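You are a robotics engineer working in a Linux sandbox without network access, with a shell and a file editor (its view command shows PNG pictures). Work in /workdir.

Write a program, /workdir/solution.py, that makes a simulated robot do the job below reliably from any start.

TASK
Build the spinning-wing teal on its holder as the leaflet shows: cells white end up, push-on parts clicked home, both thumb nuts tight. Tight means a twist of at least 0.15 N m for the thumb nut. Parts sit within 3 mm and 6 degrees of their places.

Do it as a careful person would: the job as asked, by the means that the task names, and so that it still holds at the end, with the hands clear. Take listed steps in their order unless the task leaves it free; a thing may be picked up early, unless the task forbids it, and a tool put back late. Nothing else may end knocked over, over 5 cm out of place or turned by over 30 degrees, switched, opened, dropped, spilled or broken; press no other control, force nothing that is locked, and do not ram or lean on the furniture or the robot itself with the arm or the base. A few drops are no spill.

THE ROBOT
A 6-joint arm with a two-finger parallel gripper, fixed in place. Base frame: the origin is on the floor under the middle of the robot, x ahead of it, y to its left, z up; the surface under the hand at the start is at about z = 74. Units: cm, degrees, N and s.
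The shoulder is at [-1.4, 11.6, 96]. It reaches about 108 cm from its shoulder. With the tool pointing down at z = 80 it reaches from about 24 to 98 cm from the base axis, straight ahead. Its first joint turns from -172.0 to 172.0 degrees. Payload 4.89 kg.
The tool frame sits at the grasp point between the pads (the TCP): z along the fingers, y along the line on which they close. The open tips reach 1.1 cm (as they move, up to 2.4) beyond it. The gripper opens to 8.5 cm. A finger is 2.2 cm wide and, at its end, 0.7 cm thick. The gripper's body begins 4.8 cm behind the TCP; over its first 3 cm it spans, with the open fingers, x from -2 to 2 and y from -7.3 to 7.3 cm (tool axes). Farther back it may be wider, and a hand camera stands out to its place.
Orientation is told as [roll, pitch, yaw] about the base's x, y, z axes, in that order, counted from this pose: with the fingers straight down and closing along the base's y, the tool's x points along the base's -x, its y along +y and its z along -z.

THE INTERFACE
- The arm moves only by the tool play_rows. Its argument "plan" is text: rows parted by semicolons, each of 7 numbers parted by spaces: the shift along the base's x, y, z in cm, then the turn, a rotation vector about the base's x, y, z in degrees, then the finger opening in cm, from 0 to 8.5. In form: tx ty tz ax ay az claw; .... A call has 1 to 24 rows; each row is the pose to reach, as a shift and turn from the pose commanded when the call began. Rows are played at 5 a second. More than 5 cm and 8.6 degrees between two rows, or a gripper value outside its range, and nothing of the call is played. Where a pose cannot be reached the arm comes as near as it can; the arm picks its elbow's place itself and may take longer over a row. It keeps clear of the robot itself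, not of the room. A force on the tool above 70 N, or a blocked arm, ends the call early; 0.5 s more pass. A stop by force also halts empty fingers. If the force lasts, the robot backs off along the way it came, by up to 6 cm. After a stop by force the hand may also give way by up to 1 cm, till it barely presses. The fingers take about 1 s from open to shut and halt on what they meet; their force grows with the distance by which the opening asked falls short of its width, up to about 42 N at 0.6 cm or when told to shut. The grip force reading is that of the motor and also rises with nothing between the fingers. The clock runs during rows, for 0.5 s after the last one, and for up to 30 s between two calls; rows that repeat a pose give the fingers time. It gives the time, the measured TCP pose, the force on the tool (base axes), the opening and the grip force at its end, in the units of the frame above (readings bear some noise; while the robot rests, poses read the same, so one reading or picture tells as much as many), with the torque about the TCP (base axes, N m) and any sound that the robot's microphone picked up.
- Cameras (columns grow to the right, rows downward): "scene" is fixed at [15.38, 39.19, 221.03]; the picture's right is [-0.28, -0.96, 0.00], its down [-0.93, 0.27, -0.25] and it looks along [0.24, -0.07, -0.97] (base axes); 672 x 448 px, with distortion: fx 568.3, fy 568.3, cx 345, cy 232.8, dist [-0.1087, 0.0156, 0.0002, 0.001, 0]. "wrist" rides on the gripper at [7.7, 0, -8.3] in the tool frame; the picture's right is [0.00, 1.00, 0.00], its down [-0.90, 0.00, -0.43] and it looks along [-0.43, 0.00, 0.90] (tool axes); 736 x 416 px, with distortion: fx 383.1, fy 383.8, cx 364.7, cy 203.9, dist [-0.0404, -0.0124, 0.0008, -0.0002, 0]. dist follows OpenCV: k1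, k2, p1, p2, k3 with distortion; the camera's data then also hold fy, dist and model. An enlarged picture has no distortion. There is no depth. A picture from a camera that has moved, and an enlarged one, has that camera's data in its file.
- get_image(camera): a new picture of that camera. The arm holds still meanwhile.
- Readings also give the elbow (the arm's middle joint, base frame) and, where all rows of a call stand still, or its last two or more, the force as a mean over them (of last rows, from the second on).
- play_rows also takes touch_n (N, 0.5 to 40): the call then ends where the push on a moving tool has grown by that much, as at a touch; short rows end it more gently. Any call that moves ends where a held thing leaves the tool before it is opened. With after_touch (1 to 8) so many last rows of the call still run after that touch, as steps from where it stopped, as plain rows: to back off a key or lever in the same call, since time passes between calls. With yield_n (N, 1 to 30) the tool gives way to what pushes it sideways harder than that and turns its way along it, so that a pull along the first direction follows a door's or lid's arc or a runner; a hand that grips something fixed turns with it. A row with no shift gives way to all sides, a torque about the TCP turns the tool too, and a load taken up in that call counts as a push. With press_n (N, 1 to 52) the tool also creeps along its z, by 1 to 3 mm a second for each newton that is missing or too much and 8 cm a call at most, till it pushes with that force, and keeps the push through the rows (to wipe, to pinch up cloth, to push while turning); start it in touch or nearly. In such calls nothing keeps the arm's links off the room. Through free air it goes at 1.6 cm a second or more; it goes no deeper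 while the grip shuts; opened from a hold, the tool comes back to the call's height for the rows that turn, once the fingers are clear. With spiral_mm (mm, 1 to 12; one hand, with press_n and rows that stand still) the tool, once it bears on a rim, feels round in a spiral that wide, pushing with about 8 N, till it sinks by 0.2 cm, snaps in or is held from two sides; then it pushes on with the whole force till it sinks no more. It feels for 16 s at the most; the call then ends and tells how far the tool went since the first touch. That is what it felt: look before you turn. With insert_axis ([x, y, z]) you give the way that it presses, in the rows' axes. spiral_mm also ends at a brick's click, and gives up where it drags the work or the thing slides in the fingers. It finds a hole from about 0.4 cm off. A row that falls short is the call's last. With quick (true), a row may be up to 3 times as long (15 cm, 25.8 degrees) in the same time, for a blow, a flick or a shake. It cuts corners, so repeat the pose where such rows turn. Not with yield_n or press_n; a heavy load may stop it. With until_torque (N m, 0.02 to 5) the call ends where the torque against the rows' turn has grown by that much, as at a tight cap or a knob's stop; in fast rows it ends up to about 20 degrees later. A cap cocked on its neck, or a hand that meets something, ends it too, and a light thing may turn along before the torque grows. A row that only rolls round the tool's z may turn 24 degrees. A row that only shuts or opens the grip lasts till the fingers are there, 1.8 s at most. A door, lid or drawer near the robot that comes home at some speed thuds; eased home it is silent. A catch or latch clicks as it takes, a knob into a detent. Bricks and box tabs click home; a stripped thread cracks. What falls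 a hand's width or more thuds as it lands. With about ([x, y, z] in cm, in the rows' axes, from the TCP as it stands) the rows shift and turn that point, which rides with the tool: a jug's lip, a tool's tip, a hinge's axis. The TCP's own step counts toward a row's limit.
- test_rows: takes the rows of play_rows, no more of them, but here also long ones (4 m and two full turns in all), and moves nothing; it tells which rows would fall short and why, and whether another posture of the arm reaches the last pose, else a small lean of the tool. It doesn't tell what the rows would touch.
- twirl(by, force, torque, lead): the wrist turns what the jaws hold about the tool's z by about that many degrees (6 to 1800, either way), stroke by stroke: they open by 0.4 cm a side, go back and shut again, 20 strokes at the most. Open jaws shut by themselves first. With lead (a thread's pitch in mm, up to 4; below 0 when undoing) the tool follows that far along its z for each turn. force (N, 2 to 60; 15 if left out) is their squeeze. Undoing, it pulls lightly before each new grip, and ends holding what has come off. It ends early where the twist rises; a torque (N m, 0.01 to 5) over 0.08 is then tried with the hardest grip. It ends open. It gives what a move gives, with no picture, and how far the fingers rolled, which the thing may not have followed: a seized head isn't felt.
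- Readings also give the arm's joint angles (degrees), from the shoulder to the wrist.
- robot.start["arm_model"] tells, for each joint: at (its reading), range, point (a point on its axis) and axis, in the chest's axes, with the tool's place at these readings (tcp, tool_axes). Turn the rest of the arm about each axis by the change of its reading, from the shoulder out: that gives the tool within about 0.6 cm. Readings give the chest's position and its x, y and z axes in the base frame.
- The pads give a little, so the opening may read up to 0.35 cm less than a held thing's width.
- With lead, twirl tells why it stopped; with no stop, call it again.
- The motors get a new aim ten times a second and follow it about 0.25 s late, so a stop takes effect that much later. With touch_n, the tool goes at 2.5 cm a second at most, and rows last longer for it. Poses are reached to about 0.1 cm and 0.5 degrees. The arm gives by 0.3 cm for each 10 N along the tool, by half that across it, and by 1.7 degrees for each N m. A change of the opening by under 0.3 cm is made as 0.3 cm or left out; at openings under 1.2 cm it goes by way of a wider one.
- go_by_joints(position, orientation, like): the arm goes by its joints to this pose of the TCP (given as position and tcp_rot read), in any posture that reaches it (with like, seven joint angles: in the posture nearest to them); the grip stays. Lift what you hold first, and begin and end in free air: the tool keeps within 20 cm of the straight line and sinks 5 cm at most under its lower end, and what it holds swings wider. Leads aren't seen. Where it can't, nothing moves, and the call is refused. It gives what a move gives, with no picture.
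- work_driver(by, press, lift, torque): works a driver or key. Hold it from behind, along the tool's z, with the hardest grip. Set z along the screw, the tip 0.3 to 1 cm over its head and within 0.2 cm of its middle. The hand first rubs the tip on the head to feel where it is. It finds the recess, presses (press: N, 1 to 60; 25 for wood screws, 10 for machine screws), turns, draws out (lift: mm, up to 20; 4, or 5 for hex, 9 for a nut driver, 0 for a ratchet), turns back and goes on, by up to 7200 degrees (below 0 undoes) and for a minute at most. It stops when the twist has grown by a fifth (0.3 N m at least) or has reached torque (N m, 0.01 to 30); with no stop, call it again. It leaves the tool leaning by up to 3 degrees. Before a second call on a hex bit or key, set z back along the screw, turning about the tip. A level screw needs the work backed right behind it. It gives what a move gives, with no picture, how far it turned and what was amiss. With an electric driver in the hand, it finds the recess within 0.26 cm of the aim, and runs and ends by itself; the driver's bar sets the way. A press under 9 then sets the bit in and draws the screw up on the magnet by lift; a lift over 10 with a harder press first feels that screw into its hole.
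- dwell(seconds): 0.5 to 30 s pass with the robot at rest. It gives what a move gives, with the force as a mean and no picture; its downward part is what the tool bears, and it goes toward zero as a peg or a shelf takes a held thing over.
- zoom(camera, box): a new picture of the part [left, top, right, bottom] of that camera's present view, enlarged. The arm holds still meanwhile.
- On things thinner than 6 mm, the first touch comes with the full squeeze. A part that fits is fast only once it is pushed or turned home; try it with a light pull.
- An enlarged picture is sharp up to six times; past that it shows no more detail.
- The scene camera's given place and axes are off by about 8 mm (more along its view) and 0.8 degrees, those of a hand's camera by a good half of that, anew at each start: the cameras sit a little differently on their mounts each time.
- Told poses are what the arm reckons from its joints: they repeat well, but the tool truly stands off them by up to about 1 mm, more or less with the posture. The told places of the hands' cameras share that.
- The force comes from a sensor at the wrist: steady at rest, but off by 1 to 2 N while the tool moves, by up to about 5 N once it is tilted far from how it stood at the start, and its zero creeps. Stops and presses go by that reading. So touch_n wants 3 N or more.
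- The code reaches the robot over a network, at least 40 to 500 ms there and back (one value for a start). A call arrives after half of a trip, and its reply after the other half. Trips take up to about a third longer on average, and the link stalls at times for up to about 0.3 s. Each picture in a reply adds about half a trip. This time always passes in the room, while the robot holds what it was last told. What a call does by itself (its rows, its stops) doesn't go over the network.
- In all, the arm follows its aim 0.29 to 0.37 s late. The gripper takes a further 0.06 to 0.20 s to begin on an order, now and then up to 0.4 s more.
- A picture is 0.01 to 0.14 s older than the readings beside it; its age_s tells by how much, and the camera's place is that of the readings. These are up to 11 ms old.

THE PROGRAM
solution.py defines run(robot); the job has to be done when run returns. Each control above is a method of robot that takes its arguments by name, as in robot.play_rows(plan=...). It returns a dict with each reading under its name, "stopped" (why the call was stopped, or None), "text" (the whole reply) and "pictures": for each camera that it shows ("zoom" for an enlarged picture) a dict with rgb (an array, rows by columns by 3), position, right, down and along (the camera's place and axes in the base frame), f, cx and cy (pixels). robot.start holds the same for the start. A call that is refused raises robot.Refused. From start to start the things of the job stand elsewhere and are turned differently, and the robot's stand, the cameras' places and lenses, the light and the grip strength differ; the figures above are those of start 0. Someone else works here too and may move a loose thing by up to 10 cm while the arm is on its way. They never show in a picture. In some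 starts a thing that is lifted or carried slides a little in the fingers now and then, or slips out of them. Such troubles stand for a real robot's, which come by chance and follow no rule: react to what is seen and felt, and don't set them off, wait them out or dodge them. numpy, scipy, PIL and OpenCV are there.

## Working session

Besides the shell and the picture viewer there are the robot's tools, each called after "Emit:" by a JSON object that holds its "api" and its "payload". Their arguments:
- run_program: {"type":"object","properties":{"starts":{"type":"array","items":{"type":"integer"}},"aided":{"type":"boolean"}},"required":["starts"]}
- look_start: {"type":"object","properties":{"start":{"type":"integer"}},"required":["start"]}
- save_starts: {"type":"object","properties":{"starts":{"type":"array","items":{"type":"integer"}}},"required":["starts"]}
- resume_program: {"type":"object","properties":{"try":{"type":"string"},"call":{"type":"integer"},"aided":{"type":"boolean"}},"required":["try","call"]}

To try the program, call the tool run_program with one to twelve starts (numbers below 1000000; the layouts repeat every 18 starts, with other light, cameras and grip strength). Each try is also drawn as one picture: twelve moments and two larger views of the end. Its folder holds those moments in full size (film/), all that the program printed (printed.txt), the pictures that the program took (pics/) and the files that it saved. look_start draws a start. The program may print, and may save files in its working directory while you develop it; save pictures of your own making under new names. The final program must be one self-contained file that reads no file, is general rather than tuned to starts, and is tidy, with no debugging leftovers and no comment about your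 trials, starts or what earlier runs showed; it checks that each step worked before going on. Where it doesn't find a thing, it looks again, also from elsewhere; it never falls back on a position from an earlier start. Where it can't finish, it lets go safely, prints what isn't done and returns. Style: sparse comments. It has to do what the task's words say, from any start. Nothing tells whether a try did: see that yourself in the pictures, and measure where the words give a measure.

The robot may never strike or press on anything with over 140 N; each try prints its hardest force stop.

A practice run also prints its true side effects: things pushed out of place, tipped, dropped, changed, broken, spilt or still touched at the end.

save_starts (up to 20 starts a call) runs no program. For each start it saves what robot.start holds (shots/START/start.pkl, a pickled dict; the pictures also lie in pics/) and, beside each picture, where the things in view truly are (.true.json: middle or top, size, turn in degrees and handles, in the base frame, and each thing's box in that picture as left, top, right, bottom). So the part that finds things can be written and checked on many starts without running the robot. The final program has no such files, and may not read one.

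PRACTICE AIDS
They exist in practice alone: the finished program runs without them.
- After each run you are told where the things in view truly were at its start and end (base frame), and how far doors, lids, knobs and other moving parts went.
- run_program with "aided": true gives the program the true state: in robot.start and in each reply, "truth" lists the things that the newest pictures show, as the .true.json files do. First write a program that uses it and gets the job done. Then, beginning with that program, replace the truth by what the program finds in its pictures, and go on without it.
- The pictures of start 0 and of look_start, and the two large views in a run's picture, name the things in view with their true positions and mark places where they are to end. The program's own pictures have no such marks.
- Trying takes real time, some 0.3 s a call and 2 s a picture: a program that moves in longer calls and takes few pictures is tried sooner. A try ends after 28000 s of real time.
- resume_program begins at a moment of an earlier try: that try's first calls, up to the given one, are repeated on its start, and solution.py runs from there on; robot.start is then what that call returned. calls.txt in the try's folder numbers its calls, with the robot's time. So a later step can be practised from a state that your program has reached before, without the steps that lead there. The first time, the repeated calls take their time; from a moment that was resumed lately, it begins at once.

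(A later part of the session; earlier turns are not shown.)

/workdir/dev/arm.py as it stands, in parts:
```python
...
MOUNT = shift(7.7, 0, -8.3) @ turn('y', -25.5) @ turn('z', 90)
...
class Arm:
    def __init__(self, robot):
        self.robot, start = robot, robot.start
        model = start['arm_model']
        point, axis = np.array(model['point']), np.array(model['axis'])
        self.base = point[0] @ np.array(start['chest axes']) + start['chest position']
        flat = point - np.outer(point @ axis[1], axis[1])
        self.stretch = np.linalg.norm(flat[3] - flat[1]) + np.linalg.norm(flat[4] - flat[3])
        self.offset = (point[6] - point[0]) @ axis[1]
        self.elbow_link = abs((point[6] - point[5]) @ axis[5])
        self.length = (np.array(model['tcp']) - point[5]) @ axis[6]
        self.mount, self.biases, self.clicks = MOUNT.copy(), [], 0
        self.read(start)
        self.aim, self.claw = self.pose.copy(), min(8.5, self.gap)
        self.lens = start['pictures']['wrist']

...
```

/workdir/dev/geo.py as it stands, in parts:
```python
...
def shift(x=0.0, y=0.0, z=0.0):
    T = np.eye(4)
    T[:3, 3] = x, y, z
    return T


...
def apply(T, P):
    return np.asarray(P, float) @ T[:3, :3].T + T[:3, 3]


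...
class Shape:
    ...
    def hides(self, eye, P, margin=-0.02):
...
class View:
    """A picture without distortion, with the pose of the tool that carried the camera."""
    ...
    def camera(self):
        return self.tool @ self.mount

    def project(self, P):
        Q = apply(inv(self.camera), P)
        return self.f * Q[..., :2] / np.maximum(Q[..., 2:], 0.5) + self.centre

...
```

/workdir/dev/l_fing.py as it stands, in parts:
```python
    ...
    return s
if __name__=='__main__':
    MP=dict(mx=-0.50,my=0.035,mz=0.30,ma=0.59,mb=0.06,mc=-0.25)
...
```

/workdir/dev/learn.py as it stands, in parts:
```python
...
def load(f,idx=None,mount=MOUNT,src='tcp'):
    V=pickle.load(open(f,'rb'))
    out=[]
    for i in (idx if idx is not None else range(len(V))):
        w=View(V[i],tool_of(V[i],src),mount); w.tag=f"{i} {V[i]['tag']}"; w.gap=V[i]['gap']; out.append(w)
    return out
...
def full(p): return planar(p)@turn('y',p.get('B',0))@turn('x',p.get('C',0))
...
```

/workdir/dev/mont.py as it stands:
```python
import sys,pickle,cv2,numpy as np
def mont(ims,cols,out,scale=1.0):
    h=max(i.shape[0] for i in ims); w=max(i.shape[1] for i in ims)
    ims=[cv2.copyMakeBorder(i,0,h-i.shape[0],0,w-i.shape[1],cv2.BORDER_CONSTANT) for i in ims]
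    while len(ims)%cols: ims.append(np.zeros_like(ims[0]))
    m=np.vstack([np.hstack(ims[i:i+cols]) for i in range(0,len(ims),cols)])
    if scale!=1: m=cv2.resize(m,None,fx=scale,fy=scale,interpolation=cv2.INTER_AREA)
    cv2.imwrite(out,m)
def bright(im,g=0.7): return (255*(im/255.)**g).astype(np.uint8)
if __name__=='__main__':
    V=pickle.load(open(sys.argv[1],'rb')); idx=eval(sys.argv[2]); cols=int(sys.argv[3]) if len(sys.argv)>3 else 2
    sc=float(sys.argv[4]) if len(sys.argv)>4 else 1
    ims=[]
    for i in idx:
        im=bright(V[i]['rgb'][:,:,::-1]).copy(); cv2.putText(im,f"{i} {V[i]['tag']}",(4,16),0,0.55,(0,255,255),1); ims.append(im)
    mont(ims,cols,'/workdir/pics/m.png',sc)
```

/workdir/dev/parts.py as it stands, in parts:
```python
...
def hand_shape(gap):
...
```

View /workdir/pics/m.png

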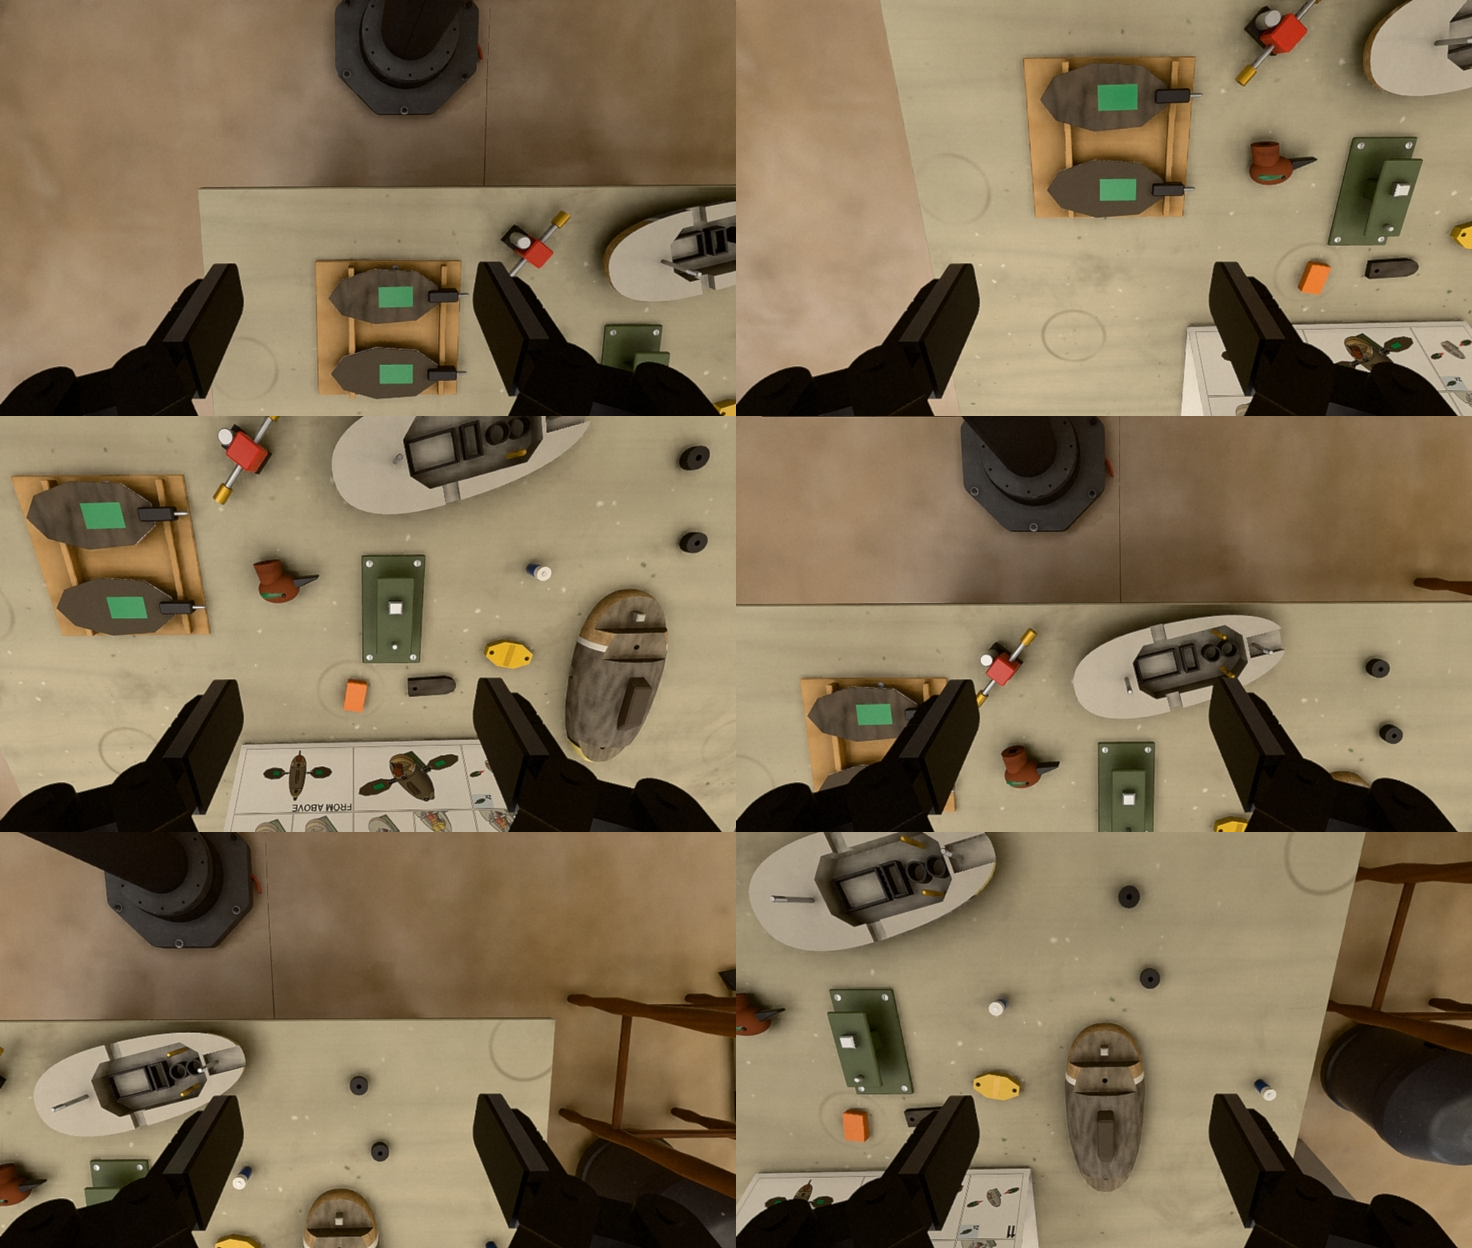

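```bash
cd /workdir && python3 - <<'E'
import sys,pickle,numpy as np
sys.path.insert(0,'dev')
from mont import *
ims=[]
for i in range(18):
    s=pickle.load(open(f'shots/{i}/start.pkl','rb'))
    im=s['pictures']['wrist']['rgb'][:,:,::-1].copy(); cv2.putText(im,str(i),(4,36),0,1.2,(0,255,255),2); ims.append(im)
mont(ims,4,'pics/m.png',0.5)
E
```

```text
(no output)
```

View /workdir/pics/m.png

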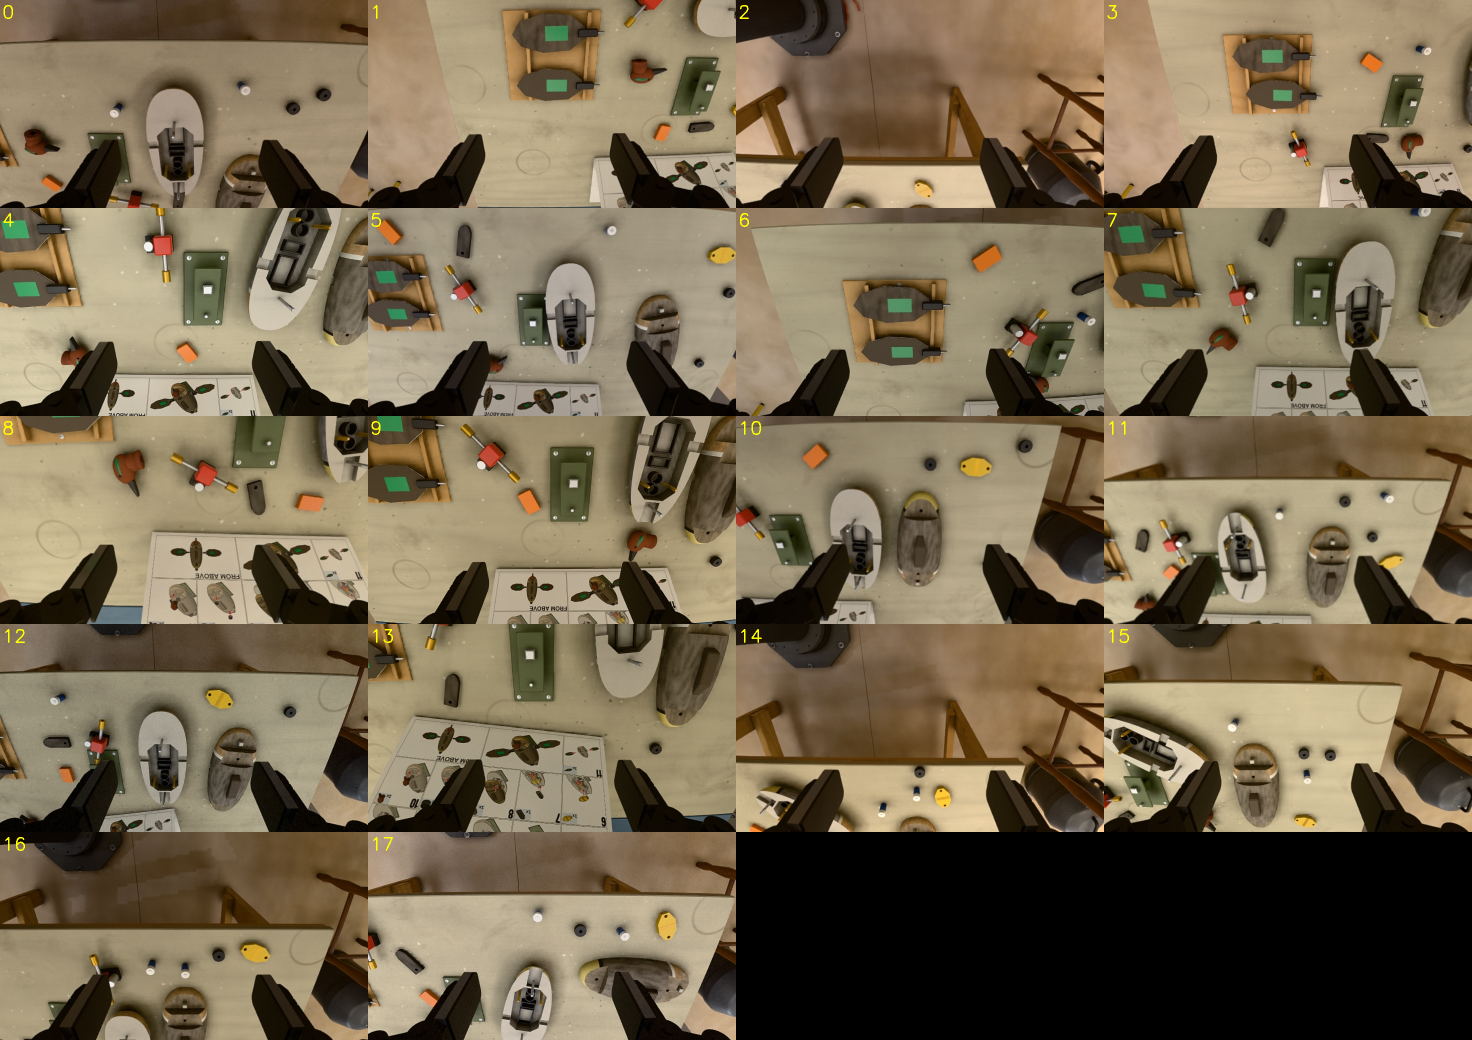

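```bash
cd /workdir && cat > dev/data.py <<'E'
import sys; sys.path.insert(0,'/workdir/dev')
import pickle,json,glob
from arm import *
from mont import mont,bright
def start_view(i):
    s=pickle.load(open(f'/workdir/shots/{i}/start.pkl','rb')); p=s['pictures']['wrist']
    K=np.array([[p['f'],0,p['cx']],[0,p.get('fy',p['f']),p['cy']],[0,0,1]]); K2=K.copy(); K2[1,1]=p['f']
    rgb=cv2.undistort(p['rgb'],K,np.array(p['dist']),None,K2)
    C=shift(*p['position']); C[:3,:3]=Rotation.from_matrix(np.column_stack([p['right'],p['down'],p['along']])).as_matrix()
    tool=C@inv(MOUNT)
    return View(dict(rgb=rgb,f=p['f'],cx=p['cx'],cy=p['cy']),tool,MOUNT,[(hand_shape(8.5),tool)])
def survey(f):
    return [View(v,v['tool'],MOUNT,[(hand_shape(v['gap']),v['tool'])]) for v in pickle.load(open(f,'rb'))]
def truth(i):
    out=[]
    for c in ('scene','wrist'):
        for t in json.load(open(f'/workdir/shots/{i%18}/pics/000_{c}.true.json'))['things']:
            if not any(t['name']==u['name'] and t.get('centre')==u.get('centre') for u in out): out.append(t)
    return out
E
python3 - <<'E'
import sys; sys.path.insert(0,'/workdir/dev')
from data import *
for t in truth(1): print({k:v for k,v in t.items() if k not in('box','foot_top_z')})
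for i in range(18):
    T=truth(i); L=[t for t in T if 'leaf' in t['name']]; W=[t for t in T if t['name'].endswith('wing')]
    print(i,len(T),[(t['centre'],t['yaw']) for t in L],[(t['centre'][:2],t['yaw']) for t in W])
V=survey('/workdir/runs/007_start17/survey.pkl'); mont([V[i].rgb[:,:,::-1].copy() for i in (0,3)],2,'/workdir/pics/m.png')
E
```

```text
{'name': 'battery cell', 'centre': [61.2, 41.7, 75.6], 'size': [1.6, 1.6, 3.2], 'yaw': -128.0, 'tilt': 0}
{'name': 'battery cell', 'centre': [73.1, 76.8, 75.6], 'size': [1.6, 1.6, 3.2], 'yaw': -125.0, 'tilt': 0}
{'name': 'teal tail', 'centre': [77.9, 29.9, 74.4], 'size': [6.7, 2.6, 0.9], 'yaw': -86.0, 'tilt': 0}
{'name': 'back shell', 'centre': [77.5, 55.0, 77.2], 'size': [27.0, 11.0, 6.4], 'yaw': -179.0, 'tilt': 0}
{'name': 'belly shell', 'centre': [47.3, 30.1, 78.5], 'size': [26.6, 11.0, 8.9], 'yaw': -76.0, 'tilt': 0}
{'name': 'wing motor', 'centre': [47.4, 7.3, 76.2], 'size': [4.6, 8.6, 4.4], 'yaw': -129.0, 'tilt': 0}
{'name': 'battery bridge', 'centre': [72.9, 40.0, 74.5], 'size': [3.6, 6.2, 1.1], 'yaw': -11.0, 'tilt': 0}
{'name': 'remote receiver', 'centre': [79.2, 19.0, 74.6], 'size': [1.2, 2.8, 4.6], 'yaw': 171.0, 'tilt': 90}
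{'name': 'thumb nut', 'centre': [58.0, 60.5, 74.7], 'size': [2.4, 2.3, 1.5], 'yaw': -54.0, 'tilt': 0}
{'name': 'thumb nut', 'centre': [48.6, 57.6, 74.7], 'size': [2.4, 2.3, 1.5], 'yaw': 16.0, 'tilt': 0}
{'name': 'teal head', 'centre': [62.1, 10.9, 75.7], 'size': [7.8, 3.3, 5.1], 'yaw': 97.0, 'tilt': 90}
{'name': 'decoy wing', 'centre': [54.2, -9.2, 76.0], 'size': [7.6, 1.4, 18.7], 'yaw': 1.0, 'tilt': 90}
{'name': 'decoy wing', 'centre': [65.3, -9.0, 76.0], 'size': [7.6, 1.4, 18.7], 'yaw': 0.0, 'tilt': 90}
0 13 [] [([49.3, -14.0], 0.0), ([60.3, -14.0], 0.0)]
1 13 [] [([54.2, -9.2], 1.0), ([65.3, -9.0], 0.0)]
2 13 [] [([49.1, -2.8], 1.0), ([59.2, -2.4], -3.0)]
3 13 [] [([54.3, -4.0], 0.0), ([63.8, -1.9], -2.0)]
4 14 [([92.5, 10.7, 87.3], -91.0)] [([49.8, -12.6], -2.0), ([60.3, -14.0], 0.0)]
5 13 [] [([44.3, -14.0], 0.0), ([53.8, -14.5], -1.0)]
6 13 [] [([54.3, -24.0], 0.0), ([65.3, -24.0], 0.0)]
7 14 [([96.1, 21.6, 87.3], -91.0)] [([54.3, -19.0], 0.0), ([65.1, -17.7], -4.0)]
8 14 [([82.5, 20.6, 87.3], -92.0)] [([39.0, -12.8], 0.0), ([49.5, -11.6], -1.0)]
9 14 [([91.6, 22.8, 87.3], -90.0)] [([49.5, -12.0], -5.0), ([60.3, -14.0], 0.0)]
10 13 [] [([44.9, -17.5], 5.0), ([55.3, -19.0], 0.0)]
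11 13 [] [([54.0, -7.5], -3.0), ([65.3, -9.0], 0.0)]
12 13 [] [([45.6, -19.2], 4.0), ([55.3, -19.0], 0.0)]
13 14 [([74.6, 2.2, 87.3], -97.0)] [([40.0, -21.8], 2.0), ([50.3, -24.0], 0.0)]
14 13 [] [([50.5, -7.4], 2.0), ([60.3, -9.0], 0.0)]
15 13 [] [([39.6, -17.8], 0.0), ([50.4, -17.9], -2.0)]
16 13 [] [([39.3, -9.0], 0.0), ([49.8, -9.4], 0.0)]
17 13 [] [([49.3, -14.0], 0.0), ([60.5, -13.0], -6.0)]
```

View /workdir/pics/m.png

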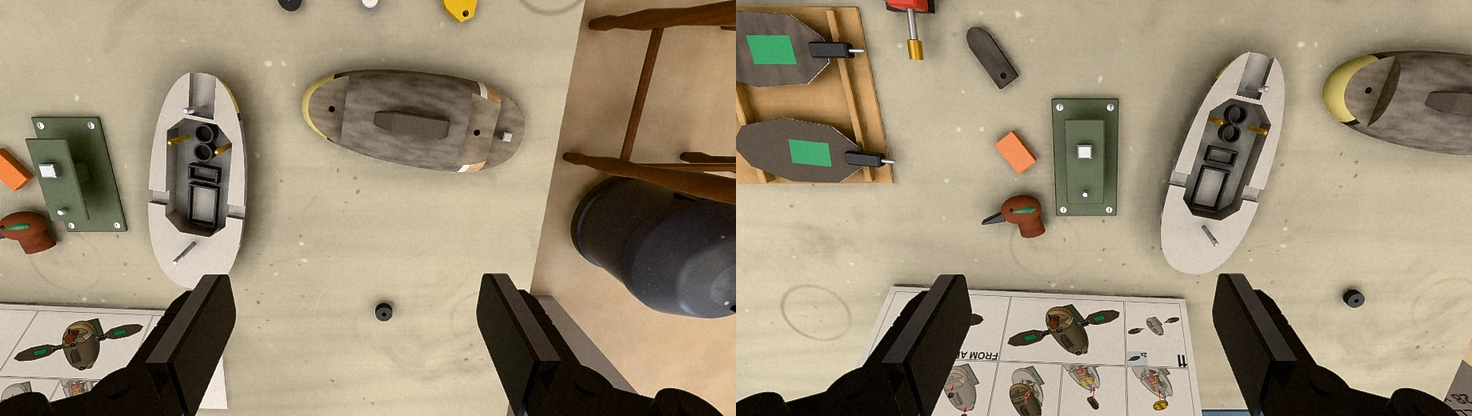

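```bash
cd /workdir && cat > dev/colours.py <<'E'
from data import *
def feats(v):
    x=np.log(cv2.GaussianBlur(v.rgb.astype(np.float32),(0,0),0.8)+12)
    F=np.dstack([x.mean(2),x[...,0]-x[...,1],x[...,2]-x[...,1]])
    g=np.array([(x,y,74) for x in np.arange(46,78,1.5) for y in np.arange(-15,65,1.5)]); uv=v.project(g)
    ok=((uv>2)&(uv<v.size-3)).all(1); sh,at=v.blockers[0]; ok&=~sh.hides(apply(inv(at),v.camera[:3,3]),apply(inv(at),g),0.5)
    f=F[uv[ok,1].astype(int),uv[ok,0].astype(int)]
    if len(f)<30: return None,None
    f=f[f[:,0]>np.median(f[:,0])-0.25]; t=np.median(f,0)
    return F-t,t
if __name__=='__main__':
    VS=[(i,start_view(i)) for i in range(18)]+[(i,v) for i in (1,17) for v in survey(f'/workdir/runs/007_start{i}/survey.pkl')]
    S={}
    for i,v in VS:
        F,t=feats(v)
        if F is None: continue
        if len(S.setdefault('t',[]))<18: S['t'].append(t)
        for th in truth(i):
            r=max(th['size'])/2*0.8; c=np.array(th['centre']); uv=v.project(c); R=r*v.f/np.linalg.norm(c-v.camera[:3,3])
            if (uv<R).any() or uv[0]>736-R or uv[1]>(416 if abs(uv[0]-368)<100 else 260)-R: continue
            m=np.zeros(F.shape[:2],np.uint8); cv2.circle(m,tuple(uv.astype(int)),int(R)+3,1,-1)
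            S.setdefault(th['name'],[]).append(np.c_[F[m>0],v.rgb[m>0]])
    print(np.round(S.pop('t'),2).tolist())
    ims=[]
    for k,L in S.items():
        X=np.vstack(L); X=X[np.random.permutation(len(X))[:12000]]; im=np.full((240,480,3),255,np.uint8)
        for p,(fx,fy) in enumerate([(lambda X:120+(X[:,1]-.4)*110,lambda X:120-(X[:,2]+.4)*110),(lambda X:360+(X[:,2]+.4)*110,lambda X:50-X[:,0]*90)]):
            u=np.clip(fx(X),0,479).astype(int); w=np.clip(fy(X),0,239).astype(int); im[w,u]=X[:,5:2:-1]
            for g in (-1.5,-1,-.5,0,.5,1):
                Z=np.array([[g,g,g]]); u=int(fx(Z)[0]); w=int(fy(Z)[0]); col=(0,0,255) if g==0 else (255,200,200)
                if 240*p<=u<240*p+240: im[::3,u]=col
                if 0<=w<240: im[w,240*p:240*p+240:3]=col
        im[:,240]=0; im[:,0]=0; im[0]=0; cv2.putText(im,k,(4,14),0,0.5,(0,0,0),1); ims.append(im)
    mont(ims,3,'/workdir/pics/m.png')
E
python3 dev/colours.py
```

```text
[[4.980000019073486, 0.10999999940395355, -0.20000000298023224], [5.079999923706055, 0.09000000357627869, -0.2199999988079071], [5.269999980926514, 0.10999999940395355, -0.1899999976158142], [5.070000171661377, 0.11999999731779099, -0.2199999988079071], [5.210000038146973, 0.05999999865889549, -0.1899999976158142], [5.090000152587891, 0.05999999865889549, -0.14000000059604645], [4.989999771118164, 0.05999999865889549, -0.20000000298023224], [4.960000038146973, 0.05999999865889549, -0.2199999988079071], [5.090000152587891, 0.07999999821186066, -0.23999999463558197], [5.050000190734863, 0.09000000357627869, -0.23999999463558197], [5.079999923706055, 0.07000000029802322, -0.1899999976158142], [5.150000095367432, 0.07000000029802322, -0.20000000298023224], [5.0, 0.03999999910593033, -0.1599999964237213], [5.0, 0.07999999821186066, -0.25999999046325684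], [5.230000019073486, 0.10999999940395355, -0.23999999463558197], [5.25, 0.07999999821186066, -0.2199999988079071], [4.960000038146973, 0.09000000357627869, -0.2199999988079071], [5.210000038146973, 0.07000000029802322, -0.15000000596046448]]
```

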